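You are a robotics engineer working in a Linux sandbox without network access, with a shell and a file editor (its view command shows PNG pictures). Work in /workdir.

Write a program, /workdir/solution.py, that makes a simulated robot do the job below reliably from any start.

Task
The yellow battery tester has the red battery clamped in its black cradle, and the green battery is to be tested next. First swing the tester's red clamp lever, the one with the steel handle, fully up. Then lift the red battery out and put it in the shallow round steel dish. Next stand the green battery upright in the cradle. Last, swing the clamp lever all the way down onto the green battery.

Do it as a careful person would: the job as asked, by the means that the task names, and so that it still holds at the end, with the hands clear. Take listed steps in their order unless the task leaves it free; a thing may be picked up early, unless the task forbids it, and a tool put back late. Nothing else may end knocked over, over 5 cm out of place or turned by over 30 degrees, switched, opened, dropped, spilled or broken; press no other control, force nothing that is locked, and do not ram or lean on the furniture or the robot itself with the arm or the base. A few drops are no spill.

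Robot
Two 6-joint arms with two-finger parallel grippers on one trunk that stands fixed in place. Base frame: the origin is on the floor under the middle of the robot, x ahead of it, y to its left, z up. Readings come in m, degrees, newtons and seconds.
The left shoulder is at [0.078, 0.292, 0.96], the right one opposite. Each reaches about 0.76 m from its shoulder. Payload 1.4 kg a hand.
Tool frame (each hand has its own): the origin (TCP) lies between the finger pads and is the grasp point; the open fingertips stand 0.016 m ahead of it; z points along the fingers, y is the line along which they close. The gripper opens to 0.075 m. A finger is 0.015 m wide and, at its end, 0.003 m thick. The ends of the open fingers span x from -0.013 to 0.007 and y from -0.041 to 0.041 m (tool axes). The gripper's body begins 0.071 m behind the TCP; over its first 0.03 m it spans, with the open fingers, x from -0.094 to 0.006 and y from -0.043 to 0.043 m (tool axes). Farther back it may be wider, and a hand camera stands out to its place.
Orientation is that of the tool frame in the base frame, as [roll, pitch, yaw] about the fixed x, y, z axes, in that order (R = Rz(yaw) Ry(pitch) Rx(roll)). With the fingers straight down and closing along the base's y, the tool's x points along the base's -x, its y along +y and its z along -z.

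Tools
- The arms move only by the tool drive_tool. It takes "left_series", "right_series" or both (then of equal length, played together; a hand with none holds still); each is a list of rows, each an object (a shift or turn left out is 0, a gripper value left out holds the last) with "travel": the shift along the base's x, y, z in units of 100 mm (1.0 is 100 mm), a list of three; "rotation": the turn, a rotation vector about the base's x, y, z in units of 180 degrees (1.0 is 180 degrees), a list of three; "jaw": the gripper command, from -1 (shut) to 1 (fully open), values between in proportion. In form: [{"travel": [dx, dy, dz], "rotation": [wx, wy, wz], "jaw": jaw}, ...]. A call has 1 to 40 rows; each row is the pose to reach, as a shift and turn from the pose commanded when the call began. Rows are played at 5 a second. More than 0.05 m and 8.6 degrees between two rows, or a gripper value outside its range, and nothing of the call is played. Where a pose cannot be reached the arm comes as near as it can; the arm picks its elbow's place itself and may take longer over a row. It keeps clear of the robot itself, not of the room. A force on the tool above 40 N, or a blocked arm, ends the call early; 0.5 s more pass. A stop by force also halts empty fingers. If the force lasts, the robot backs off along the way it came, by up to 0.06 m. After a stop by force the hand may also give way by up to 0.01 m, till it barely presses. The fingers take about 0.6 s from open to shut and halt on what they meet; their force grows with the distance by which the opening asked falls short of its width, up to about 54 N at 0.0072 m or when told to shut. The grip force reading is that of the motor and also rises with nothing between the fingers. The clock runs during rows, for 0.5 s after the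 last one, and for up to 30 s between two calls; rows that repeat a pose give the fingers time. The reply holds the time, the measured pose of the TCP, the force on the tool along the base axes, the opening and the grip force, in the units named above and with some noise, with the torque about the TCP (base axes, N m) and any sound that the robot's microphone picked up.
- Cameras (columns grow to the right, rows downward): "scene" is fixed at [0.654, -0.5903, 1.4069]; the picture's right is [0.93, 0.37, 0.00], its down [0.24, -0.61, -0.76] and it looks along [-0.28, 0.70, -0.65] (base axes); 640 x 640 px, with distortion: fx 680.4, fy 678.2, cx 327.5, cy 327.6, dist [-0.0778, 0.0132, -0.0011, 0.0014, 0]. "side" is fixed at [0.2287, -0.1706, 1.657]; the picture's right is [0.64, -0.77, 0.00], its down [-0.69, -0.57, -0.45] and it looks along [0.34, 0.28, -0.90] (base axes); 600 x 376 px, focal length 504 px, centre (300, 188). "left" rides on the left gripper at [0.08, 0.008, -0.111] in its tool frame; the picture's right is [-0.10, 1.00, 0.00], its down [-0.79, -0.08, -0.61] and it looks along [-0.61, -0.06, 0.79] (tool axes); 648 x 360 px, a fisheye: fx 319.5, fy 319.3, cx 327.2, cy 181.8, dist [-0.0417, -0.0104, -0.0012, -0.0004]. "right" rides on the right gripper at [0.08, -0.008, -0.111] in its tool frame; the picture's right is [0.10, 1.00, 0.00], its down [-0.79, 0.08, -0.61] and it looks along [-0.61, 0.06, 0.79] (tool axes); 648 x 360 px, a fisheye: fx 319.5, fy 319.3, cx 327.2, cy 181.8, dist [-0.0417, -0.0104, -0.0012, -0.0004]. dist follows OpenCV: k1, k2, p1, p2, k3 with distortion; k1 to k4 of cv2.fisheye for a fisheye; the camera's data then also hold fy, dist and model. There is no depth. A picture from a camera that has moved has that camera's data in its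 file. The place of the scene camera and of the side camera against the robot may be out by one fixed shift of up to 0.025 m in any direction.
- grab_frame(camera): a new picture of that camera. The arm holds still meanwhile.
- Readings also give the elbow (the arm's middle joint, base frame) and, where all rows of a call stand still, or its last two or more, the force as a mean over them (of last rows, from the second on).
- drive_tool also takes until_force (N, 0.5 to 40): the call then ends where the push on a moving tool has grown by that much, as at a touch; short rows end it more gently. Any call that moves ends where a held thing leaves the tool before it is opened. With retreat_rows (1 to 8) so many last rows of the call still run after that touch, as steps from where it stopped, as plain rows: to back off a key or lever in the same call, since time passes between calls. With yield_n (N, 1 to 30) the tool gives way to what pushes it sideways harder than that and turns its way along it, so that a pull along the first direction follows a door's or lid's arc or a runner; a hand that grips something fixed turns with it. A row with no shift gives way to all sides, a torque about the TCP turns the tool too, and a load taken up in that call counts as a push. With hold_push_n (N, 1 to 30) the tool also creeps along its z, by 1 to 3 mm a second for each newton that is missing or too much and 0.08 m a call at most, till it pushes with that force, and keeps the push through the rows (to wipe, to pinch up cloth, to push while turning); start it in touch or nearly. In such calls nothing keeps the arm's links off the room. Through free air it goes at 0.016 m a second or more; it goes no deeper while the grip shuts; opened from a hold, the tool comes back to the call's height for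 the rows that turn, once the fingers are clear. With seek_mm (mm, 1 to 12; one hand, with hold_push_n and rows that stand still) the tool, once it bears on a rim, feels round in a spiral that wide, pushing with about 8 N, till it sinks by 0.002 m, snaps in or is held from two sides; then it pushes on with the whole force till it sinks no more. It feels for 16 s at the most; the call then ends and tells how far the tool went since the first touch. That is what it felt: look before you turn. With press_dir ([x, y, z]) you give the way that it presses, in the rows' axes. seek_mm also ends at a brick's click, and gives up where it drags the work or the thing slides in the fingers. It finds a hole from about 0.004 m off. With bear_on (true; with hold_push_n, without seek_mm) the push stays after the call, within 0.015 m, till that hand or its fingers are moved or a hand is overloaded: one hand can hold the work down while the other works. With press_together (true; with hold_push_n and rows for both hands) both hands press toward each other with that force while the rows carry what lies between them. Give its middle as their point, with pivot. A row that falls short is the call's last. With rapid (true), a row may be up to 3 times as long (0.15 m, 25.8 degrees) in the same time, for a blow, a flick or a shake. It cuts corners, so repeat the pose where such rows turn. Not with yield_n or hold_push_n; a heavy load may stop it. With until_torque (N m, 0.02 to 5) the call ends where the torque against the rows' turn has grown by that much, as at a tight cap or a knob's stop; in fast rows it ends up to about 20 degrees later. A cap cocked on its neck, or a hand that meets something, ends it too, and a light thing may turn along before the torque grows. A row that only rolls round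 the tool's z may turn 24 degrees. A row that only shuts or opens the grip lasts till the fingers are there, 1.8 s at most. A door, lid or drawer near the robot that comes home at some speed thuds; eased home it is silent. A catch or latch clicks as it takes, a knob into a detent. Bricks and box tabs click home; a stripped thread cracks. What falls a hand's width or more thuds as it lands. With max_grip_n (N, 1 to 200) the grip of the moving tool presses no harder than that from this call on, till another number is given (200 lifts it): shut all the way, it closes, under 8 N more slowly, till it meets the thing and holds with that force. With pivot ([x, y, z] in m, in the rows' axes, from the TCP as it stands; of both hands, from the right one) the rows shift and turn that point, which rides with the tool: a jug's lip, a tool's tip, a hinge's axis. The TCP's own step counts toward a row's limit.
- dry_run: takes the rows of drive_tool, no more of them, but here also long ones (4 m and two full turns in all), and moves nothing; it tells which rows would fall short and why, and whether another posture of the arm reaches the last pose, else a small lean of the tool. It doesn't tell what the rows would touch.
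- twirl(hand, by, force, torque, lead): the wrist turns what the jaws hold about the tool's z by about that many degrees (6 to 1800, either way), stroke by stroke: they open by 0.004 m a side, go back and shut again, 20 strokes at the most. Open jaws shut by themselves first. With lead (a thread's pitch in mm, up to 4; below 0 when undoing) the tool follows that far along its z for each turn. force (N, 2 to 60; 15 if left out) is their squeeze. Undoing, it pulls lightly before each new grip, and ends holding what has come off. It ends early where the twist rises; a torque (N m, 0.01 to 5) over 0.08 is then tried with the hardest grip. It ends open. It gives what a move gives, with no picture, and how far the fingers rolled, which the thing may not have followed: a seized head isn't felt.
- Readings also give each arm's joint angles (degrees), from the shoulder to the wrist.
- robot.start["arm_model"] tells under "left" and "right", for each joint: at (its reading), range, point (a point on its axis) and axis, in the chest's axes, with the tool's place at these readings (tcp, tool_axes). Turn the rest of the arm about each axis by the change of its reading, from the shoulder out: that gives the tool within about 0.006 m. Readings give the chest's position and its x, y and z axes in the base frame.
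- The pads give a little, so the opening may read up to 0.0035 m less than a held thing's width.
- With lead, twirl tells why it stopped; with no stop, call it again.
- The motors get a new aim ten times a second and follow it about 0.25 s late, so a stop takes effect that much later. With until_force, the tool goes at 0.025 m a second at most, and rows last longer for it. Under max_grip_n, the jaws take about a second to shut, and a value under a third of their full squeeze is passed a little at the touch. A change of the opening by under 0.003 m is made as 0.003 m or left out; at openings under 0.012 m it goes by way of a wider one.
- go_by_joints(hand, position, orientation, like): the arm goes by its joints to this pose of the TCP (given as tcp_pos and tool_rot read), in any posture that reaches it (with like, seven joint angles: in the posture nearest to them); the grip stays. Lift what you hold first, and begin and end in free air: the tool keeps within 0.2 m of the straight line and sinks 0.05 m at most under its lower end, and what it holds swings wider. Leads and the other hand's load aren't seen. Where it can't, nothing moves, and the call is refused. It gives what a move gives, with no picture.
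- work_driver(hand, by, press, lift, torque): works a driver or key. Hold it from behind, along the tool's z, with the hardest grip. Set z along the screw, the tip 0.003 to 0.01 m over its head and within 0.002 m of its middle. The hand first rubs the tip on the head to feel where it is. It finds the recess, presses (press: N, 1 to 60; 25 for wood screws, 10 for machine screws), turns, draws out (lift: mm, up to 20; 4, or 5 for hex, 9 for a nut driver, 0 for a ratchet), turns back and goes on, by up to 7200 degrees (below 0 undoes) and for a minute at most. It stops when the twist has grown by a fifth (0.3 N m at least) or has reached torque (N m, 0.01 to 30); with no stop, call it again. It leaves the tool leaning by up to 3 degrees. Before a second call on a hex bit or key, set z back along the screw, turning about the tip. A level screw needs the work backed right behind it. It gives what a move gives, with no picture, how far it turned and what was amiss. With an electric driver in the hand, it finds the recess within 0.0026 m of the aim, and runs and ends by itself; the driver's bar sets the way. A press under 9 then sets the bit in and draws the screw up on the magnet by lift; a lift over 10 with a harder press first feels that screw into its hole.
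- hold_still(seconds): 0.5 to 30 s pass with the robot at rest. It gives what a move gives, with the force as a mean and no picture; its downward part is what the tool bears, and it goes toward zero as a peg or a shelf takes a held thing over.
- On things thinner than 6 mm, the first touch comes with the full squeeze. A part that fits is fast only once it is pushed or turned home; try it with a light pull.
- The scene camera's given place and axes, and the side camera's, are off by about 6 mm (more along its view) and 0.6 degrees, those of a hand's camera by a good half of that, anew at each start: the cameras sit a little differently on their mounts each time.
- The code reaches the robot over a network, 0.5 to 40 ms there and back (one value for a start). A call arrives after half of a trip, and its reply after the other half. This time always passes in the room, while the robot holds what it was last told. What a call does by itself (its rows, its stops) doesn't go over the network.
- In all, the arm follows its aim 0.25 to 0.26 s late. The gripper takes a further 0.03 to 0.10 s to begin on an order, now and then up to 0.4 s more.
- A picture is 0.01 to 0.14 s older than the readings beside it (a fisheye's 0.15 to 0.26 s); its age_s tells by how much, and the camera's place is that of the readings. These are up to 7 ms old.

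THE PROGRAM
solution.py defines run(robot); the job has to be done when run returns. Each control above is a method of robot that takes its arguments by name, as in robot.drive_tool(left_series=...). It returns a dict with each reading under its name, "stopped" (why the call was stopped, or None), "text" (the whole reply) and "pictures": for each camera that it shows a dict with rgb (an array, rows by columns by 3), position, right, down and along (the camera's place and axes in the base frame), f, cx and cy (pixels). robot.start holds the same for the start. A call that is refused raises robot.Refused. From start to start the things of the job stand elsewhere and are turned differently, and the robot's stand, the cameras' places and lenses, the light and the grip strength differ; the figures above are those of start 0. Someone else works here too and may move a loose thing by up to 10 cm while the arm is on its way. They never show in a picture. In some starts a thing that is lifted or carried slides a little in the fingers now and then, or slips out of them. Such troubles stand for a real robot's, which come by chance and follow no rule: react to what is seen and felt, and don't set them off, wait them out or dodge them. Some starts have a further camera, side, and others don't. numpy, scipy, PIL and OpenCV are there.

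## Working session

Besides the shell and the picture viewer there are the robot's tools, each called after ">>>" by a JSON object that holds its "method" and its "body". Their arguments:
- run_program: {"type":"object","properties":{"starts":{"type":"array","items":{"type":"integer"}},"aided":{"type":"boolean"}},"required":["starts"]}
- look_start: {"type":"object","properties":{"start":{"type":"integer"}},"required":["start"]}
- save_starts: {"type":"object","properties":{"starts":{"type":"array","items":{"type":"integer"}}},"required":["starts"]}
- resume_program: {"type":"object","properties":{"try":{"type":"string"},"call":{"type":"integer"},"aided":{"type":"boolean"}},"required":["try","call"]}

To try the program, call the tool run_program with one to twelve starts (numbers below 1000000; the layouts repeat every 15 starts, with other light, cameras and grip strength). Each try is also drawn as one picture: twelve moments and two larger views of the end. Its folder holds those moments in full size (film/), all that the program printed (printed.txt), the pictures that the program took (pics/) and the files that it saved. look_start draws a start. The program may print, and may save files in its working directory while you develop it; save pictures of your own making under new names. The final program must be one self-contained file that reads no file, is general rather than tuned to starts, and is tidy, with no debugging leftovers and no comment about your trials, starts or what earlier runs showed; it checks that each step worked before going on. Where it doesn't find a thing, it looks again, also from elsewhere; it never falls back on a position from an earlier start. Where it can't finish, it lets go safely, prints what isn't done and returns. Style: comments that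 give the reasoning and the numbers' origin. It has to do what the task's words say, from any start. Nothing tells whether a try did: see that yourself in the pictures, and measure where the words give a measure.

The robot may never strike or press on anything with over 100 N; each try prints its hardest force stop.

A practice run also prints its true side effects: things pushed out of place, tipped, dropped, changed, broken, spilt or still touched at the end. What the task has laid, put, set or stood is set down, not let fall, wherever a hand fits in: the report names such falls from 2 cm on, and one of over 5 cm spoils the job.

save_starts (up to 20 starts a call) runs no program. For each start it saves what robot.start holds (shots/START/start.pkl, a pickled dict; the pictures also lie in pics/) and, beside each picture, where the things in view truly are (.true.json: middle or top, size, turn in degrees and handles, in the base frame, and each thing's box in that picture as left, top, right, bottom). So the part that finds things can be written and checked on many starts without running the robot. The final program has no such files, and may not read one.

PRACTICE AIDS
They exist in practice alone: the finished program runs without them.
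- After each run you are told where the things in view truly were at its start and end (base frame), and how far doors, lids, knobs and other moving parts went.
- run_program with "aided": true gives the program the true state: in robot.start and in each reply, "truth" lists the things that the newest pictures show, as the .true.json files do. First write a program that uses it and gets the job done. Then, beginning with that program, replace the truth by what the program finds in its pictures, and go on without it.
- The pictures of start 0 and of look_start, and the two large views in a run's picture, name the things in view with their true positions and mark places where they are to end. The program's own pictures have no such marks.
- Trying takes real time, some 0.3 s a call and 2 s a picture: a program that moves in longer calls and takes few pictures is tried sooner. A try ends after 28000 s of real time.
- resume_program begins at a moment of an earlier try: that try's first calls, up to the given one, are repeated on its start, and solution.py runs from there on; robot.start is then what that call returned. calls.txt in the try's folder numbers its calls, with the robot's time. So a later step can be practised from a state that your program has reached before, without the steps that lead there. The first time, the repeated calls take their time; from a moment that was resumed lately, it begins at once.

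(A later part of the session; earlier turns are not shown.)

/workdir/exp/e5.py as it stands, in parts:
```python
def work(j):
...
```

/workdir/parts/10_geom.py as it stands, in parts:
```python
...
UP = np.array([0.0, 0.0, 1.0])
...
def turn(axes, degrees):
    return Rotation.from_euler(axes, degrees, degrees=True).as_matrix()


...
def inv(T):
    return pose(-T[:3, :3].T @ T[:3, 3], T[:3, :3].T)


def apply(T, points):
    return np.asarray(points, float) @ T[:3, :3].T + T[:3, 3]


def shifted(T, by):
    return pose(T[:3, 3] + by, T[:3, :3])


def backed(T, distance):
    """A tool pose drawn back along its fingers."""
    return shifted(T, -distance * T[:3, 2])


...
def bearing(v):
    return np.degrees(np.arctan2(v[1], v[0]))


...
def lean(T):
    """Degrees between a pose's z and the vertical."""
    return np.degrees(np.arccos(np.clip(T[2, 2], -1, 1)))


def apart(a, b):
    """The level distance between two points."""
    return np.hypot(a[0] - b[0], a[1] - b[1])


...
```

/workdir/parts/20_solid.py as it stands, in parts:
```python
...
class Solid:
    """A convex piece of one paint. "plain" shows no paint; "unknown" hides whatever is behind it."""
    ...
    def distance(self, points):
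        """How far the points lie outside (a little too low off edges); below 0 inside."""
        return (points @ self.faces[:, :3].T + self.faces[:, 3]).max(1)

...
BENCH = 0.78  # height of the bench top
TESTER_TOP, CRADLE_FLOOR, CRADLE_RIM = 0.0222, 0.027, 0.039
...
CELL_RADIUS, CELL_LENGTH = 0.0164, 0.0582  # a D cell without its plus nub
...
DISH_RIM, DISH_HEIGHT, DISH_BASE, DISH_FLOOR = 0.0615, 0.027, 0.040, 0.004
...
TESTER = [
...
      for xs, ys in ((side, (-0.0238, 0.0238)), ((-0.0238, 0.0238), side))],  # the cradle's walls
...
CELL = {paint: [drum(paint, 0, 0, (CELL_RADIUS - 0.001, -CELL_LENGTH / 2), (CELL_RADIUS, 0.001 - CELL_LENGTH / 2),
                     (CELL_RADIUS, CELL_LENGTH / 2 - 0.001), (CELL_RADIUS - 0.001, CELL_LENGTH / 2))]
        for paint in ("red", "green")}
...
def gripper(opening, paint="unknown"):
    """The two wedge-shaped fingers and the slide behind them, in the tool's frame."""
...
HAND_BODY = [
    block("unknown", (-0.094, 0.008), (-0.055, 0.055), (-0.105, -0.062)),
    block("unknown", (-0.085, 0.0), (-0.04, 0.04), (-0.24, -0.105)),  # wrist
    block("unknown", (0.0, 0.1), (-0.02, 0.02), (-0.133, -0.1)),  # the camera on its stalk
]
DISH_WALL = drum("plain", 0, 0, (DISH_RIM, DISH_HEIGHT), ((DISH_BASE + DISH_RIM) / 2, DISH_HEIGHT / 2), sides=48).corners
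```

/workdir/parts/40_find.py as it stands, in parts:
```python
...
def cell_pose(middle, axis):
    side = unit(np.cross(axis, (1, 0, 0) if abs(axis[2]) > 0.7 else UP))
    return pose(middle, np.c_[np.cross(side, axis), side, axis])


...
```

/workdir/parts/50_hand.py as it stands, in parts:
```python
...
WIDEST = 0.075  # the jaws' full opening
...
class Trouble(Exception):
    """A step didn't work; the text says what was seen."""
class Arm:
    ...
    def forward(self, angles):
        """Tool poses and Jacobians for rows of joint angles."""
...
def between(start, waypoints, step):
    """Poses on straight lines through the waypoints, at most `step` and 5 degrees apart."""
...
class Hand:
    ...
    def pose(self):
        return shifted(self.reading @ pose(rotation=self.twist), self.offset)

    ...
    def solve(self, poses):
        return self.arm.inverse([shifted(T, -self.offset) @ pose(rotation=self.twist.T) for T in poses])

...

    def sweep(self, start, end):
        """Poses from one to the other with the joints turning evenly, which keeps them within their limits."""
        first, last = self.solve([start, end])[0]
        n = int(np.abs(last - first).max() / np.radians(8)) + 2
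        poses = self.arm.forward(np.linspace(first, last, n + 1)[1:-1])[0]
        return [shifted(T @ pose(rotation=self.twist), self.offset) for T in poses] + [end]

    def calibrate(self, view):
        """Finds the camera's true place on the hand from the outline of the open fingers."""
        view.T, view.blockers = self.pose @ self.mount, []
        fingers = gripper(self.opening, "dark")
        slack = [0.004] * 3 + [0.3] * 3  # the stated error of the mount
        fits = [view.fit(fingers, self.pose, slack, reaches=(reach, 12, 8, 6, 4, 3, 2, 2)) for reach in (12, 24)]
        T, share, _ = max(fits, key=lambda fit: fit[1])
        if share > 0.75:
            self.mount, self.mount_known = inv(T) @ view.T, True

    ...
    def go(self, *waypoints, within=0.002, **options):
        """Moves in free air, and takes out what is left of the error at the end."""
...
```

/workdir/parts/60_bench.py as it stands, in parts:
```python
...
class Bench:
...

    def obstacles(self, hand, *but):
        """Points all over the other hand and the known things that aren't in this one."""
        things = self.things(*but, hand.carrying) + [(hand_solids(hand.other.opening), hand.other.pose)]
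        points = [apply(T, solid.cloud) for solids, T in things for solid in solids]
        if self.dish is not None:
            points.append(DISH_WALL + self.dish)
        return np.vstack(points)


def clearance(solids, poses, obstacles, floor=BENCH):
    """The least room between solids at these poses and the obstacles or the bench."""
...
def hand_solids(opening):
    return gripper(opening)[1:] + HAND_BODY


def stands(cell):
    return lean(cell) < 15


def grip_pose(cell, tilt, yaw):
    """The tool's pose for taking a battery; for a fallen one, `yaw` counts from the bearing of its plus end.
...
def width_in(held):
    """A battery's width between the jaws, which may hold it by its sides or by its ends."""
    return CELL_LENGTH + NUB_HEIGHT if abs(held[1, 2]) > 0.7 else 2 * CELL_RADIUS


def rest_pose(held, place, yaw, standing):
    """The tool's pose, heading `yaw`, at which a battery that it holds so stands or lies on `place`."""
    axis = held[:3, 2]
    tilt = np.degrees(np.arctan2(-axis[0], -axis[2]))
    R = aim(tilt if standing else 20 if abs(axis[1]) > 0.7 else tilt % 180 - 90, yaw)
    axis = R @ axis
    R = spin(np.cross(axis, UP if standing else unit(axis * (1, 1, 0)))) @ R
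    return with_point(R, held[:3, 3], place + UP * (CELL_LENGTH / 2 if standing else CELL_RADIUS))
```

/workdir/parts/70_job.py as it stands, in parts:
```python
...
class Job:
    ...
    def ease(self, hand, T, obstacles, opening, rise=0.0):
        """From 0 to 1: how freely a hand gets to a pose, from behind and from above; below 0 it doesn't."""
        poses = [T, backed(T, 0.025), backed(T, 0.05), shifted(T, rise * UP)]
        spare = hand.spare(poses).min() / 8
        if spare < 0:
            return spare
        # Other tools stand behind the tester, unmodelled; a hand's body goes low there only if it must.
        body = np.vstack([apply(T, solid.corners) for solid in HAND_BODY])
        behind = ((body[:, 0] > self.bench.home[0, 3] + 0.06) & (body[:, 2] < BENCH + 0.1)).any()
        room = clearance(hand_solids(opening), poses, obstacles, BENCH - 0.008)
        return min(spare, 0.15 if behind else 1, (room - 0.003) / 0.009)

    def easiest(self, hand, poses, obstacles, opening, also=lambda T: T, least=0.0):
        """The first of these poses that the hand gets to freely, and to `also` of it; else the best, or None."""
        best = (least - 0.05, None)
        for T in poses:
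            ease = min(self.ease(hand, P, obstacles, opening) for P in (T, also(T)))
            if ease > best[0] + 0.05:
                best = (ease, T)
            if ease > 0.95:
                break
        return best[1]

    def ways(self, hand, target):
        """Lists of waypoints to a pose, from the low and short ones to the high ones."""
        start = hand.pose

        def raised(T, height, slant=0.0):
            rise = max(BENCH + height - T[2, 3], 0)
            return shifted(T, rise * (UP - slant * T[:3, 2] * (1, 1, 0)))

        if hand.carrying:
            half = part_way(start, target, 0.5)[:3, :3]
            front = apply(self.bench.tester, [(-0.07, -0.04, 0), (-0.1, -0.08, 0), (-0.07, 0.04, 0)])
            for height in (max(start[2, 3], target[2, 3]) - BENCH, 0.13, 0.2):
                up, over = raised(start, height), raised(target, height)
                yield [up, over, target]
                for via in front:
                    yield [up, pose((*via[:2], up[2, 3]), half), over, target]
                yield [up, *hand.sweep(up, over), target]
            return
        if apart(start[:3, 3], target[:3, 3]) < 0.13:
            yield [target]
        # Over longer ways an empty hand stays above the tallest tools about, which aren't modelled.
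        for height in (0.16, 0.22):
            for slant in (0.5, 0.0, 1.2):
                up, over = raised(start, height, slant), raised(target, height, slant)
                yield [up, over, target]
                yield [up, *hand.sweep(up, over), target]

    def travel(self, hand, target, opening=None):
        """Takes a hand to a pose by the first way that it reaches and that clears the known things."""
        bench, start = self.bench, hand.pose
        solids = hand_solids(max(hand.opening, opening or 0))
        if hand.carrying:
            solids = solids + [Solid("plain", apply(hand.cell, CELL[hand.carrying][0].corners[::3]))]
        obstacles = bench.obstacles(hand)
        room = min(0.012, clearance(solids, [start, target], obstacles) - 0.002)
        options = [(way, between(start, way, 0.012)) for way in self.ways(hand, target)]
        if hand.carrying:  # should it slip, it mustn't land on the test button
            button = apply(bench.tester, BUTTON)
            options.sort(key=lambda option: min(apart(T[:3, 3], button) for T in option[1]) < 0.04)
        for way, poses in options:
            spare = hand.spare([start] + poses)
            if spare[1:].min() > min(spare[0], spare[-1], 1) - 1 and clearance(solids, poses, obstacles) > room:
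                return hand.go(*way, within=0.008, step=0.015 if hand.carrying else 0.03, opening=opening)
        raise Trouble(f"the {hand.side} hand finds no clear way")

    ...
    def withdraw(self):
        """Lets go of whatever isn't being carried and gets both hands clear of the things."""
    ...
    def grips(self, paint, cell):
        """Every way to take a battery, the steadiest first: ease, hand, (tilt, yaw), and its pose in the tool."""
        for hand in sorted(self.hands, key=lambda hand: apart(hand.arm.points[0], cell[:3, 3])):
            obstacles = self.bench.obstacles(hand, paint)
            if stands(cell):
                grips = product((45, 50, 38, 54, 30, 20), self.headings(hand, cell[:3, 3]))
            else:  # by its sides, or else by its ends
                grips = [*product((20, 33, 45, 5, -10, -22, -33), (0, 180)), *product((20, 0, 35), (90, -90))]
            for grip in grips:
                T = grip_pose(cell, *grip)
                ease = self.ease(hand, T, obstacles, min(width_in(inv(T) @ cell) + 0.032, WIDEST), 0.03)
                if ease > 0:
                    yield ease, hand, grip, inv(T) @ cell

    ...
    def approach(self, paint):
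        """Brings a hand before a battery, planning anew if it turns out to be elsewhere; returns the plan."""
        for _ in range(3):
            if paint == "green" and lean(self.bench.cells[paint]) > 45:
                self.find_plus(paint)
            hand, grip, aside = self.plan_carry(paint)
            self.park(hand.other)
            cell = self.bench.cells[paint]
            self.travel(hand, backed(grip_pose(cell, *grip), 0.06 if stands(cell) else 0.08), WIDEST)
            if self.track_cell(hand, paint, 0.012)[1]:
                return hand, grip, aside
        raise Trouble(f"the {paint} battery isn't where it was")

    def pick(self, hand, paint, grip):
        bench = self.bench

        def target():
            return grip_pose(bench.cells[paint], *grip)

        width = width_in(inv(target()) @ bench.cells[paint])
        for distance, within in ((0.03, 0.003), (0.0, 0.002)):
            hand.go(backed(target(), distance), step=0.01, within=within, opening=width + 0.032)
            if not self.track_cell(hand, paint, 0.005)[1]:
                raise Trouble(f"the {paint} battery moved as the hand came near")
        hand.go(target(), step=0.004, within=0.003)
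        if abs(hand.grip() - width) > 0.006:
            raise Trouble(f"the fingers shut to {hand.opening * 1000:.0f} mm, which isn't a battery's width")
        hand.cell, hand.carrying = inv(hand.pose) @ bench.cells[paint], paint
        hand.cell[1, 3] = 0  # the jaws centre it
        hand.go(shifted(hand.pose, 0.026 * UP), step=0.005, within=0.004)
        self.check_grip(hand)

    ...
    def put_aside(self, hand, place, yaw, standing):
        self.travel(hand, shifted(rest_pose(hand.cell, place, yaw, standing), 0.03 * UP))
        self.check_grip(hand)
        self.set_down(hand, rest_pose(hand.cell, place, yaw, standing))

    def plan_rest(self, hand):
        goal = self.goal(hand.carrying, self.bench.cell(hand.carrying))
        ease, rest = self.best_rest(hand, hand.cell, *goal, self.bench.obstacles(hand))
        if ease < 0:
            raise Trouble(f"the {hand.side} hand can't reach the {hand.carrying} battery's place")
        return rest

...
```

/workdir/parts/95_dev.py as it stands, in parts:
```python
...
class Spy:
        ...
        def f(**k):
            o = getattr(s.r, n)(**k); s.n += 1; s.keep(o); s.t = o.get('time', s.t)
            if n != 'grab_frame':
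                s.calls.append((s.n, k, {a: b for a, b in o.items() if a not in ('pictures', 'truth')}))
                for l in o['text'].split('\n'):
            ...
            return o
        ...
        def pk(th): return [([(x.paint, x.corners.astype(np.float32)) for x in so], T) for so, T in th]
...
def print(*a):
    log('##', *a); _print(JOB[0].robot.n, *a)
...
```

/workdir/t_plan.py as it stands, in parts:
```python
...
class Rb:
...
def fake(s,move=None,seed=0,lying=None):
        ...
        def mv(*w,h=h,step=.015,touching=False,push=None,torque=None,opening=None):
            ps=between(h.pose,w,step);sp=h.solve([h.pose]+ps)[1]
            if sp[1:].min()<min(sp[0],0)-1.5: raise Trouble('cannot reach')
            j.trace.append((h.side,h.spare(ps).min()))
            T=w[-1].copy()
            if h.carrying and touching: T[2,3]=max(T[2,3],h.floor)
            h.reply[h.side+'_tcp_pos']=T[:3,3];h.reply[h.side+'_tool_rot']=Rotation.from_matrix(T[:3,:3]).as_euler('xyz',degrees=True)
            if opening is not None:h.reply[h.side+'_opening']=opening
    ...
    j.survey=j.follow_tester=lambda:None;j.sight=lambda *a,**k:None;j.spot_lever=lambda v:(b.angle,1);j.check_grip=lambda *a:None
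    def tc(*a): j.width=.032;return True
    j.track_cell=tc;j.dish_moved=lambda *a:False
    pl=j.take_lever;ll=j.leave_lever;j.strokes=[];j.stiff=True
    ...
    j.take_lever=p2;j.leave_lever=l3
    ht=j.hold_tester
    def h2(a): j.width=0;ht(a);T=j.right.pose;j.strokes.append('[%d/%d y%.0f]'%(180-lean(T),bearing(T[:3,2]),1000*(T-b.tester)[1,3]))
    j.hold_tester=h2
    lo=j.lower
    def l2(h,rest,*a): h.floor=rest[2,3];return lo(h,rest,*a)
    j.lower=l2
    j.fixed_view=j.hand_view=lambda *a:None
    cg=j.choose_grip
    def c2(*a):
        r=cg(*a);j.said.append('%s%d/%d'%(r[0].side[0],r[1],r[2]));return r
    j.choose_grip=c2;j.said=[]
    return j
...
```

```bash
cd /workdir; python - <<'P'
s=open('t_plan.py').read()
s=s.replace("    def tc(*a): j.width=.032;return True\n    j.track_cell=tc;","    j.track_cell=lambda *a:(None,True);dev.plus_end=lambda *a:1\n    pk=j.pick\n    def pk2(h,paint,grip): j.width=width_in(inv(grip_pose(b.cells[paint],*grip))@b.cells[paint]);pk(h,paint,grip)\n    j.pick=pk2;")
s=s.replace("""    cg=j.choose_grip
    def c2(*a):
        r=cg(*a);j.said.append('%s%d/%d'%(r[0].side[0],r[1],r[2]));return r
    j.choose_grip=c2;j.said=[]""","""    cg=j.plan_carry
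    def c2(*a):
        r=cg(*a);j.said.append('%s%d/%d%s'%(r[0].side[0],*r[1],'*%d'%r[2][1] if r[2] else ''));return r
    j.plan_carry=c2;j.said=[]""")
open('t_plan.py','w').write(s)
P
cat > t_lie.py <<'P'
# python t_lie.py paint N [layouts]: planning for fallen batteries with an ideal arm
from t_plan import *
paint=sys.argv[1]
for s in (map(int,sys.argv[3:]) if sys.argv[3:] else range(15)):
  for seed in range(int(sys.argv[2])):
    j=fake(s);b=j.bench;rng=np.random.default_rng(seed+1000*s);b.angle=100;t0=time.time();out=[]
    dev.print=lambda *a:out.append(' '.join(map(str,a)))
    a,z=(b.cells['green'][:3,3],b.tester[:3,3]) if paint=='green' else (b.tester[:3,3],b.dish)
    for _ in range(999):
        p=a+(z-a)*rng.uniform()+rng.normal(0,.04,3);br=rng.uniform(-180,180);ax=turn('z',br)[:,0]
        on=TESTER[0].distance(apply(inv(b.tester),[[p[0],p[1],BENCH+.01]]))[0]<-.003
        T=cell_pose(np.r_[p[:2],BENCH+CELL_RADIUS+TESTER_TOP*on],ax)
        pts=np.vstack([apply(b.tester,x.cloud) for x in TESTER]+[DISH_WALL+b.dish])
        if CELL[paint][0].distance(apply(inv(T),pts)).min()>-.0005 and p[0]<b.tester[0,3]+.06 and apart(p,b.dish)>.07 and (paint=='green' or apart(p,b.cells['green'][:3,3])>.05): break
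    if paint=='green': b.cells['red']=cell_pose(b.dish+(DISH_FLOOR+CELL_LENGTH/2)*UP,UP)
    b.cells[paint]=T
    td=j.to_do
    j.to_do=lambda:[x for x in td() if paint in x[0]] if len(out)<7 else []
    j.work()
    bad=[o for o in out if not o.startswith(('Step','Done'))]
    print(s,seed,'T',b.tester[:2,3].round(2),'at',(T-b.tester)[:3,3].round(3),'%d'%br,*j.said[:4],'ms %.0f'%min([t[1] for t in j.trace]+[9]),bad[:1] or '',len(bad) or '','%.0fs'%(time.time()-t0),flush=True)
P
timeout 550 python t_lie.py green 3 0 1 2 3 4 5 6 > /tmp/o1 2>&1 & timeout 550 python t_lie.py green 3 7 8 9 10 11 12 13 14 > /tmp/o2 2>&1; wait; cat /tmp/o1 /tmp/o2 | cut -c1-170
```

```text
0 0 T [0.6  0.07] at [-0.021  0.065  0.016] -27 ms 1 ['Trouble: no hand can bring the green battery to its place'] 4 6s
0 1 T [0.6  0.07] at [-0.021  0.077  0.016] -170 l35/90*-15 l-22/0 ms 1   20s
0 2 T [0.6  0.07] at [0.008 0.075 0.016] -65 l33/0*-105 l-22/0 ms 1 ['Trouble: the left hand finds no clear way'] 2 30s
1 0 T [0.5  0.14] at [-0.088  0.138  0.016] 10 l45/0*55 l-22/0 ms 1   12s
1 1 T [0.5  0.14] at [-0.112  0.091  0.016] -115 l-22/0 ms 1   3s
1 2 T [0.5  0.14] at [-0.154  0.145  0.016] -58 l-22/0 ms 1   3s
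2 0 T [ 0.55 -0.04] at [0.023 0.154 0.016] -179 l45/180*37 l-22/0 ms 1 ['Trouble: the left hand finds no clear way'] 2 13s
2 1 T [ 0.55 -0.04] at [-0.048  0.139  0.016] -24 l45/0*-88 l45/0*-120 l-22/0 ms 1 ['Trouble: the left hand finds no clear way'] 2 35s
2 2 T [ 0.55 -0.04] at [0.029 0.114 0.016] -52 l45/0*-88 l45/0*-120 l-22/0 ms 1 ['Trouble: the left hand finds no clear way'] 2 38s
3 0 T [0.55 0.01] at [-0.023  0.095  0.016] -23 l45/0*-84 l45/0*49 l-22/0 l-22/0 ms 1 ['Trouble: cannot reach'] 3 41s
3 1 T [0.55 0.01] at [-0.077  0.032  0.016] -156 l45/180 ms 1 ['Trouble: cannot reach'] 4 3s
3 2 T [0.55 0.01] at [-0.012  0.081  0.016] -122 l20/90*-32 l-22/0 l-22/0 l-22/0 ms 1 ['Trouble: cannot reach'] 3 12s
4 0 T [0.5  0.15] at [0.003 0.134 0.016] -21 l45/0*56 l-22/0 ms 1   11s
4 1 T [0.5  0.15] at [-0.045  0.108  0.016] -179 l45/180 ms 1   2s
4 2 T [0.5  0.15] at [0.018 0.067 0.016] 152 l0/-90*-18 l-22/0 ms 1   7s
5 0 T [0.55 0.1 ] at [-0.168  0.055  0.016] -116 l-22/0 ms -0   4s
5 1 T [0.55 0.1 ] at [-0.071  0.039  0.016] 96 l-22/0 ms -0   2s
5 2 T [0.55 0.1 ] at [-0.059  0.055  0.016] -73 l33/0*52 l-22/0 ms -0   12s
6 0 T [0.45 0.12] at [-0.123 -0.053  0.016] -178 l0/90*-26 l-22/0 ms 1   7s
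6 1 T [0.45 0.12] at [-0.098 -0.025  0.016] 53 l33/180 ms 1   3s
6 2 T [0.45 0.12] at [-0.077  0.005  0.016] 35 l5/180*-71 l45/180 ms 1   8s
7 0 T [0.5  0.04] at [-0.007  0.145  0.016] 25 l45/0*50 l-22/0 ms 2   14s
7 1 T [0.5  0.04] at [0.024 0.124 0.016] -112 l20/90*-78 l45/180 ms 2   9s
7 2 T [0.5  0.04] at [-0.049  0.101  0.016] -153 l45/180 ms 2   2s
8 0 T [0.5  0.09] at [-0.045  0.074  0.016] 121 l45/180 ms 1   2s
8 1 T [0.5  0.09] at [0.013 0.05  0.016] 4 ms 1 ['Trouble: no hand can bring the green battery to its place'] 4 5s
8 2 T [0.5  0.09] at [-0.092  0.083  0.016] 136 r35/-90*80 l45/180 ms 1   6s
9 0 T [0.55 0.16] at [0.003 0.082 0.016] -5 l20/0*59 l-22/0 ms 2   11s
9 1 T [0.55 0.16] at [0.049 0.097 0.016] -35 l45/0*59 l-22/0 ms 2   11s
9 2 T [0.55 0.16] at [0.037 0.102 0.016] -87 l20/90*-15 l-22/0 ms 2   8s
10 0 T [0.5  0.18] at [0.041 0.094 0.016] -147 l45/180 ms 2   2s
10 1 T [0.5  0.18] at [-0.011  0.092  0.016] -70 l45/0*60 l-22/0 ms 2   11s
10 2 T [0.5  0.18] at [-0.056  0.016  0.016] 68 l20/-90*-14 l-22/0 ms 2   6s
11 0 T [0.5  0.06] at [0.024 0.083 0.016] -166 l33/180 ms 1   2s
11 1 T [0.5  0.06] at [-0.065  0.09   0.016] -56 l45/0*-128 l-22/0 ms -1 ['Trouble: the left hand finds no clear way'] 2 24s
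11 2 T [0.5  0.06] at [-0.059  0.047  0.016] 2 l0/90*-30 l-22/0 ms 1   7s
12 0 T [0.5 0.1] at [-0.027  0.093  0.016] -64 l45/0*48 l-22/0 ms 1   10s
12 1 T [0.5 0.1] at [-0.051  0.124  0.016] 128 l45/180 ms 1   2s
12 2 T [0.5 0.1] at [-0.032  0.169  0.016] -75 l-22/0 ms 1   3s
13 0 T [0.6  0.11] at [-0.008  0.079  0.016] 165 l45/180*55 l-22/0 ms 1   11s
13 1 T [0.6  0.11] at [-0.032  0.194  0.016] -158 l45/180*55 l-22/0 ms 1   12s
13 2 T [0.6  0.11] at [-0.052  0.054  0.016] 41 l20/-90*-19 l-22/0 l-22/0 l-22/0 ms 1 ['Trouble: cannot reach'] 3 12s
14 0 T [0.6  0.06] at [-0.044  0.052  0.016] -162 l35/90*-17 l-22/0 ms 1   18s
14 1 T [0.6  0.06] at [-0.05   0.067  0.016] -123 l20/90*-17 l-22/0 ms 1   19s
14 2 T [0.6  0.06] at [0.001 0.162 0.016] 98 l20/-90*5 l-22/0 ms 0   8s
```

```bash
cd /workdir; python - <<'P'
p='parts/50_hand.py'; s=open(p).read()
old=s[s.index('    def sweep('):s.index('    def calibrate')]
new='''    def sweep(self, start, end, lift=0.0):
        """Poses from one to the other with the joints turning evenly, which keeps them within their limits.

        lift: degrees by which the shoulder raises the whole arm meanwhile, which costs no reach.
        """
        first, last = self.solve([start, end])[0]
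        up = np.radians([0, -lift, 0, 0, 0, 0])
        legs = [np.linspace(a, b, int(np.abs(b - a).max() / np.radians(8)) + 2)[1:]
                for a, b in ((first, first + up), (first + up, last + up), (last + up, last)) if (a != b).any()]
        poses = self.arm.forward(np.vstack([first, *legs]))[0][1:-1]
        return [shifted(T @ pose(rotation=self.twist), self.offset) for T in poses] + [end]

'''
s=s.replace(old,new)
open(p,'w').write(s)

p='parts/60_bench.py'; s=open(p).read()
s=s.replace('''    def obstacles(self, hand, *but):''','''    def among_tools(self, poses):
        """Whether a hand's body gets low behind the tester, where other tools stand that aren't modelled."""
        corners = np.vstack([apply(T, solid.corners) for T in poses for solid in HAND_BODY])
        limit = self.home[0, 3] + 0.06 if self.home is not None else -np.inf
        return ((corners[:, 0] > limit) & (corners[:, 2] < BENCH + 0.1)).any()

    def obstacles(self, hand, *but):''')
s=s.replace('''def rest_pose(''','''def opening_for(cell, T):
    """The jaws' opening on the way to a battery; narrower for a fallen one, which may lie close to something."""
    return min(width_in(inv(T) @ cell) + (0.032 if stands(cell) else 0.016), WIDEST)


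def rest_pose(''')
open(p,'w').write(s)

p='parts/70_job.py'; s=open(p).read()
old=s[s.index('        poses = [T, backed(T, 0.025), backed(T, 0.05)'):s.index('    def easiest')]
new='''        poses = [T, backed(T, 0.025), backed(T, 0.06), shifted(T, rise * UP)]
        spare = hand.spare(poses).min() / 8
        if spare < 0:
            return spare
        room = min(clearance(gripper(opening)[1:], poses, obstacles, BENCH - 0.008),  # fingertips may go low
                   clearance(HAND_BODY, poses, obstacles, BENCH + 0.004))
        return min(spare, 0.15 if self.bench.among_tools([T]) else 1, (room - 0.003) / 0.009)

'''
s=s.replace(old,new)
s=s.replace('''                yield [up, *hand.sweep(up, over), target]
            return
        if apart(start[:3, 3], target[:3, 3]) < 0.13:
            yield [target]
        # Over longer ways an empty hand stays above the tallest tools about, which aren't modelled.
        for height in (0.16, 0.22):
            for slant in (0.5, 0.0, 1.2):
                up, over = raised(start, height, slant), raised(target, height, slant)
                yield [up, over, target]
                yield [up, *hand.sweep(up, over), target]
''','''        else:
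            if apart(start[:3, 3], target[:3, 3]) < 0.13:
                yield [target]
            # Over longer ways an empty hand stays above the tallest tools about.
            for height, slant in product((0.16, 0.22), (0.5, 0.0, 1.2)):
                up, over = raised(start, height, slant), raised(target, height, slant)
                yield [up, over, target]
                yield [up, *hand.sweep(up, over), target]
        for lift in (0, 6, 12, 20) if hand.carrying else (15, 25):
            yield hand.sweep(start, target, lift)
''')
s=s.replace('''            options.sort(key=lambda option: min(apart(T[:3, 3], button) for T in option[1]) < 0.04)
''','''            options.sort(key=lambda option: min(apart(T[:3, 3], button) for T in option[1]) < 0.04)
        options.sort(key=lambda option: bench.among_tools(option[1]))
''')
s=s.replace("(20, 33, 45, 5, -10, -22, -33)","(20, 33, 45, 5, -12, -32, -27)").replace("product((20, 0, 35), (90, -90))","product((20, 35, 0, 45), (90, -90))")
s=s.replace("min(width_in(inv(T) @ cell) + 0.032, WIDEST), 0.03)","opening_for(cell, T), 0.03)")
s=s.replace('''            cell = self.bench.cells[paint]
            self.travel(hand, backed(grip_pose(cell, *grip), 0.06 if stands(cell) else 0.08), WIDEST)
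''','''            self.travel(hand, backed(grip_pose(self.bench.cells[paint], *grip), 0.06), WIDEST)
''')
s=s.replace('''        width = width_in(inv(target()) @ bench.cells[paint])
''','''        width, opening = width_in(inv(target()) @ bench.cells[paint]), opening_for(bench.cells[paint], target())
''').replace("opening=width + 0.032)","opening=opening)")
s=s.replace('''            hand.go(backed(target(), distance), step=0.01, within=within, opening=opening)
''','''            hand.go(backed(target(), distance), step=0.01, within=within, opening=opening)
''')
open(p,'w').write(s)
s=open('t_plan.py').read()
s=s.replace("raise Trouble('cannot reach')","raise Trouble('cannot reach '+' '.join(f.name for f in __import__('traceback').extract_stack()[-5:-1]))")
open('t_plan.py','w').write(s)
P
timeout 570 python t_lie.py green 3 0 1 2 3 4 5 6 > /tmp/o1 2>&1 & timeout 570 python t_lie.py green 3 7 8 9 10 11 12 13 14 > /tmp/o2 2>&1; wait; cat /tmp/o1 /tmp/o2 | cut -c1-190 | grep -c . ; cat /tmp/o1 /tmp/o2 | cut -c1-190 | grep "Trouble\|\*.*\*\|Error"
```

```text
45
0 0 T [0.6  0.07] at [-0.021  0.065  0.016] -27 ms 1 ['Trouble: no hand can bring the green battery to its place'] 4 7s
2 0 T [ 0.55 -0.04] at [0.023 0.154 0.016] -179 l45/180*37 l-32/0 ms 1 ['Trouble: the left hand finds no clear way'] 3 14s
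3 1 T [0.55 0.01] at [-0.077  0.032  0.016] -156 l45/180 ms 1 ['Trouble: cannot reach bring put_in_cradle travel go'] 4 3s
3 2 T [0.55 0.01] at [-0.012  0.081  0.016] -122 l20/90*-77 l45/180 ms 1 ['Trouble: cannot reach bring put_in_cradle travel go'] 3 10s
8 0 T [0.5  0.09] at [-0.045  0.074  0.016] 121 ms 1 ['Trouble: no hand can bring the green battery to its place'] 4 8s
8 1 T [0.5  0.09] at [0.013 0.05  0.016] 4 ms 1 ['Trouble: no hand can bring the green battery to its place'] 4 6s
14 2 T [0.6  0.06] at [0.001 0.162 0.016] 98 l45/-90*5 ms 1 ['Trouble: no hand can bring the green battery to its place'] 3 38s
```

```bash
cd /workdir; cat > t1.py <<'P'
from t_plan import *
def case(s,at,br):
    j=fake(s);b=j.bench;b.angle=100;b.cells['red']=cell_pose(b.dish+(DISH_FLOOR+CELL_LENGTH/2)*UP,UP)
    b.cells['green']=c=cell_pose(b.tester[:3,3]+at,turn('z',br)[:,0]);j.withdraw();return j,b,c
for s,at,br in ((0,(-.021,.065,.0164),-27),(8,(-.045,.074,.0164),121),(8,(.013,.05,.0164),4)):
    j,b,c=case(s,at,br);print(s,[(round(e,2),h.side[0],g) for e,h,g,_ in j.grips('green',c)])
    h=j.left;ob=b.obstacles(h,'green')
    for g in [*product((20,45,-27),(0,180)),*product((20,45),(90,-90))]:
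        T=grip_pose(c,*g);P=[T,backed(T,.025),backed(T,.06),shifted(T,.03*UP)];sp=h.spare(P).min()
        if sp>-5:print('  ',g,'%.1f'%sp,'fing %.4f body %.4f'%(clearance(gripper(opening_for(c,T))[1:],P,ob,BENCH-.008),clearance(HAND_BODY,P,ob,BENCH+.004)),b.among_tools([T]))
j,b,c=case(3,(-.077,.032,.0164),-156)
h,g,a=j.approach('green');j.pick(h,'green',g);r=j.plan_rest(h);print(180-lean(r),bearing(r[:3,1])-90,np.degrees(h.solve([h.pose,r])[0]).round(),h.spare([r,shifted(r,.03*UP)]))
j,b,c=case(2,(.023,.154,.0164),-179)
h,g,a=j.approach('green');j.pick(h,'green',g);j.put_aside(h,*a);j.withdraw();h,g,a=j.approach('green');j.pick(h,'green',g);r=shifted(j.plan_rest(h),.03*UP)
print(np.degrees(h.solve([h.pose,r])[0]).round());ob=b.obstacles(h);so=hand_solids(h.opening)+[Solid("plain", apply(h.cell, CELL['green'][0].corners[::3]))]
for w in j.ways(h,r):
    P=between(h.pose,w,.012);print(len(w),h.spare(P).min().round(1),'%.4f'%clearance(so,P,ob),end=' | ')
print(clearance(so,[h.pose,r],ob))
P
python t1.py
```

```text
0 []
   (20, 0) 6.2 fing 0.0021 body 0.0036 False
   (45, 0) 32.5 fing 0.0017 body 0.0164 False
8 [(np.float64(0.87), 'l', (20, 180)), (np.float64(0.92), 'l', (33, 180)), (1, 'l', (45, 180)), (np.float64(0.94), 'l', (5, 180))]
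   (20, 180) 36.4 fing 0.0108 body 0.0308 False
   (45, 180) 47.6 fing 0.0125 body 0.0164 False
   (20, -90) 34.7 fing 0.0027 body 0.0349 False
   (45, -90) 44.3 fing 0.0024 body 0.0164 False
8 []
   (20, 0) 24.1 fing -0.0043 body -0.0116 False
   (45, 0) 41.0 fing -0.0040 body -0.0065 False
   (20, 90) -2.9 fing 0.0087 body -0.0088 True
   (20, -90) 20.3 fing 0.0011 body -0.0182 True
   (45, -90) 27.4 fing 0.0014 body 0.0155 True
44.99999999999997 -150.59034542466821 [[  42.   40.   92.   26.  130.   58.]
 [  46.   62.   61.   43.  133. -111.]] [  7.3392 -15.3648]
[[ 53.  59.  62.  59. 122. -90.]
 [ 44.  51.  70.  17. 134.  37.]]
3 -15.4 0.0141 | 4 -15.4 0.0142 | 4 -15.4 0.0149 | 4 -15.4 0.0142 | 3 -15.4 0.0160 | 4 -15.4 0.0160 | 4 -15.4 0.0160 | 4 -15.4 0.0160 | 3 -15.4 0.0160 | 4 -15.4 0.0160 | 4 -15.4 0.0160 | 4 -15.4 0.0160 | 16 17.6 -0.0037 | 18 17.5 0.0119 | 20 17.5 0.0119 | 22 17.5 0.0118 | 0.016065943148970814
```

```bash
cd /workdir; ls; wc -l parts/*; cat parts/10_geom.py parts/20_solid.py
```

```text
build.sh
cal.pkl
cal1.py
cal2.py
cal3.py
cal4.py
catch.py
cj.py
dev.py
exp
ident.py
ident2.py
kin.py
loc_a0.pkl
loc_a1.pkl
loc_b0.pkl
loc_b1.pkl
lv.sh
o1.txt
o2.txt
old
ov.py
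ov2.py
parts
pics
runs
shots
solution.py
start0
still.py
summ.py
t1.py
t_cmp.py
t_find.py
t_lie.py
t_loc.py
t_off.py
t_plan.py
t_reach.py
t_side.py
v
zoom.py
   91 parts/10_geom.py
  117 parts/20_solid.py
  256 parts/30_view.py
  135 parts/40_find.py
  251 parts/50_hand.py
  126 parts/60_bench.py
  753 parts/70_job.py
   94 parts/95_dev.py
 1823 total
from collections import namedtuple
from functools import cached_property
from itertools import islice, product

import cv2
import numpy as np
from scipy.ndimage import gaussian_filter1d, map_coordinates
from scipy.spatial import ConvexHull
from scipy.spatial.transform import Rotation

# ---------------------------------------------------------------- poses (4 x 4 matrices)

UP = np.array([0.0, 0.0, 1.0])


def pose(position=(0, 0, 0), rotation=np.eye(3)):
    T = np.eye(4)
    T[:3, :3], T[:3, 3] = rotation, position
    return T


def turn(axes, degrees):
    return Rotation.from_euler(axes, degrees, degrees=True).as_matrix()


def spin(vector):
    return Rotation.from_rotvec(vector).as_matrix()


def spin_of(R):
    return Rotation.from_matrix(R).as_rotvec()


def inv(T):
    return pose(-T[:3, :3].T @ T[:3, 3], T[:3, :3].T)


def apply(T, points):
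    return np.asarray(points, float) @ T[:3, :3].T + T[:3, 3]


def shifted(T, by):
    return pose(T[:3, 3] + by, T[:3, :3])


def backed(T, distance):
    """A tool pose drawn back along its fingers."""
    return shifted(T, -distance * T[:3, 2])


def with_point(rotation, tool_point, point):
    """The tool pose with that rotation which has `tool_point` at `point`."""
    return pose(point - rotation @ tool_point, rotation)


def unit(v):
    return v / (np.linalg.norm(v, axis=-1, keepdims=True) + 1e-12)


def bearing(v):
    return np.degrees(np.arctan2(v[1], v[0]))


def wrap(degrees):
    return (degrees + 180) % 360 - 180


def lean(T):
    """Degrees between a pose's z and the vertical."""
    return np.degrees(np.arccos(np.clip(T[2, 2], -1, 1)))


def apart(a, b):
    """The level distance between two points."""
    return np.hypot(a[0] - b[0], a[1] - b[1])


def gap(A, B):
    """Shift and rotation vector that take pose A to pose B."""
    return B[:3, 3] - A[:3, 3], spin_of(B[:3, :3] @ A[:3, :3].T)


def part_way(A, B, share):
    shift, rotation = gap(A, B)
    return pose(A[:3, 3] + share * shift, spin(share * rotation) @ A[:3, :3])


def aim(tilt, yaw):
    """Fingers closing level, leaning `tilt` degrees from straight down toward the bearing `yaw`."""
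    return turn("z", yaw) @ turn("y", 180 - tilt)


# ---------------------------------------------------------------- shapes

PAINTS = ["yellow", "red", "green", "dark"]  # paints whose edges can be measured


class Solid:
    """A convex piece of one paint. "plain" shows no paint; "unknown" hides whatever is behind it."""

    def __init__(self, paint, corners):
        self.paint, self.corners = paint, np.asarray(corners, float)
        self.faces = np.unique(ConvexHull(self.corners).equations.round(7), axis=0)

    def depth(self, origin, rays):
        """Distance along each ray to the solid; infinite where the ray misses it."""
        slope = rays @ self.faces[:, :3].T
        slope[slope == 0] = 1e-12
        t = -(self.faces[:, :3] @ origin + self.faces[:, 3]) / slope
        enter, leave = np.where(slope < 0, t, 0).max(1), np.where(slope > 0, t, np.inf).min(1)
        return np.where(enter < leave, enter, np.inf)

    def distance(self, points):
        """How far the points lie outside (a little too low off edges); below 0 inside."""
        return (points @ self.faces[:, :3].T + self.faces[:, 3]).max(1)

    @cached_property
    def cloud(self):
        """Points on the surface, about 8 mm apart."""
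        axes = [np.linspace(low, high, int((high - low) / 0.008) + 2)
                for low, high in zip(self.corners.min(0), self.corners.max(0))]
        grid = np.stack(np.meshgrid(*axes), -1).reshape(-1, 3)
        return np.vstack([self.corners[::3], grid[np.abs(self.distance(grid) + 0.002) < 0.003]])


def block(paint, xs, ys, zs, radius=0.0):
    """A box between these limits, its edges rounded by `radius`."""
    centres = np.array([(x, y, z) for x in xs for y in ys for z in zs], float)
    if radius == 0:
        return Solid(paint, centres)
    outward = np.sign(centres - centres.mean(0))
    octant = unit(np.array([(i, j, 3 - i - j) for i in range(4) for j in range(4 - i)], float))
    return Solid(paint, (centres[:, None] + radius * outward[:, None] * (octant - 1)).reshape(-1, 3))


def drum(paint, x, y, *rings, sides=32):
    """A round upright piece from its (radius, height) rings."""
    angles = np.arange(sides) * 2 * np.pi / sides
    return Solid(paint, [(x + r * np.cos(a), y + r * np.sin(a), z) for r, z in rings for a in angles])


def placed(solids, T):
    return [Solid(solid.paint, apply(T, solid.corners)) for solid in solids]


# Sizes in m, measured on the things themselves. The tester's frame has its origin on the bench
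# under the middle of the cradle, x from the cradle to the lever's post, and z up.
BENCH = 0.78  # height of the bench top
TESTER_TOP, CRADLE_FLOOR, CRADLE_RIM = 0.0222, 0.027, 0.039
HINGE = np.array([0.037, 0.0, 0.094])
LEVER_UP = 100.0  # degrees from lying on a battery to the upper stop
CELL_RADIUS, CELL_LENGTH = 0.0164, 0.0582  # a D cell without its plus nub
NUB_RADIUS, NUB_HEIGHT = 0.005, 0.002
CELL_WEIGHT = 1.3  # N
DISH_RIM, DISH_HEIGHT, DISH_BASE, DISH_FLOOR = 0.0615, 0.027, 0.040, 0.004

TESTER_MIDDLE = np.array([0.021, -0.044, 0.015])
BUTTON = np.array([-0.0122, -0.0844, 0.0357])
TESTER = [
    block("yellow", (-0.0342, 0.076), (-0.1192, 0.031), (0, TESTER_TOP), radius=0.006),
    *[block("plain", xs, ys, (TESTER_TOP, CRADLE_RIM)) for side in ((-0.0238, -0.019), (0.019, 0.0238))
      for xs, ys in ((side, (-0.0238, 0.0238)), ((-0.0238, 0.0238), side))],  # the cradle's walls
    block("plain", (-0.019, 0.019), (-0.019, 0.019), (TESTER_TOP, CRADLE_FLOOR)),
    block("plain", (0.0322, 0.0426), (-0.0068, 0.0068), (TESTER_TOP, 0.092)),  # post
    drum("plain", 0.041, -0.0793, (0.0292, TESTER_TOP), (0.0292, 0.0315)),  # dial
    drum("plain", *BUTTON[:2], (0.0133, TESTER_TOP), (0.0133, 0.0253)),  # the test button's collar
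    drum("red", *BUTTON[:2], (0.0096, 0.0253), (0.0096, BUTTON[2])),
    *[drum("plain", 0.0563, y, (0.0087, TESTER_TOP), (0.0087, 0.024), (0.003, 0.031), sides=16)
      for y in (0.006, -0.024)],  # lamps
]
# The lever's frame has its origin in the hinge, and is the tester's when the lever is down.
LEVER = [
    block("red", (-0.0502, 0.0), (-0.0083, 0.0083), (-0.001, 0.0025)),
    drum("plain", -0.037, 0, (0.0075, -0.007), (0.0075, -0.001), sides=16),  # brass contact
    *[block("plain", xs, (-0.0034, 0.0034), (0.0025, 0.026)) for xs in ((-0.0495, -0.043), (-0.0155, -0.009))],
    Solid("plain", [(x, y, z) for y in (-0.0034, 0.0034)
                    for x, z in ((-0.0495, 0.026), (-0.040, 0.0335), (-0.0185, 0.0335), (-0.009, 0.026))]),
]
# A battery's frame has its origin in its middle and z toward its plus end.
CELL = {paint: [drum(paint, 0, 0, (CELL_RADIUS - 0.001, -CELL_LENGTH / 2), (CELL_RADIUS, 0.001 - CELL_LENGTH / 2),
                     (CELL_RADIUS, CELL_LENGTH / 2 - 0.001), (CELL_RADIUS - 0.001, CELL_LENGTH / 2))]
        for paint in ("red", "green")}


def lever_pose(tester, angle):
    return tester @ pose(HINGE, turn("y", angle))


def gripper(opening, paint="unknown"):
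    """The two wedge-shaped fingers and the slide behind them, in the tool's frame."""
    solids = [block("unknown", (-0.094, 0.008), (-opening / 2 - 0.032, opening / 2 + 0.032), (-0.1, -0.038))]
    for side in (-1, 1):
        # Cross-sections from the tip back: z, inner face, outer face, far edge.
        cuts = [[(x, side * (opening / 2 + y), z)
                 for x, y in ((0.006, inner), (0.006, outer), (far, inner), (far, inner + 0.002))]
                for z, inner, outer, far in ((0.0165, 0.0001, 0.0034, -0.0048), (-0.003, 0.0001, 0.0056, -0.0212),
                                             (-0.04, 0.0046, 0.0198, -0.0545))]
        solids += [Solid(paint, cuts[0] + cuts[1]), Solid(paint, cuts[1] + cuts[2])]
    return solids


# What else of a hand can touch things, from the robot's description and pictures of the other hand.
HAND_BODY = [
    block("unknown", (-0.094, 0.008), (-0.055, 0.055), (-0.105, -0.062)),
    block("unknown", (-0.085, 0.0), (-0.04, 0.04), (-0.24, -0.105)),  # wrist
    block("unknown", (0.0, 0.1), (-0.02, 0.02), (-0.133, -0.1)),  # the camera on its stalk
]
DISH_WALL = drum("plain", 0, 0, (DISH_RIM, DISH_HEIGHT), ((DISH_BASE + DISH_RIM) / 2, DISH_HEIGHT / 2), sides=48).corners
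```

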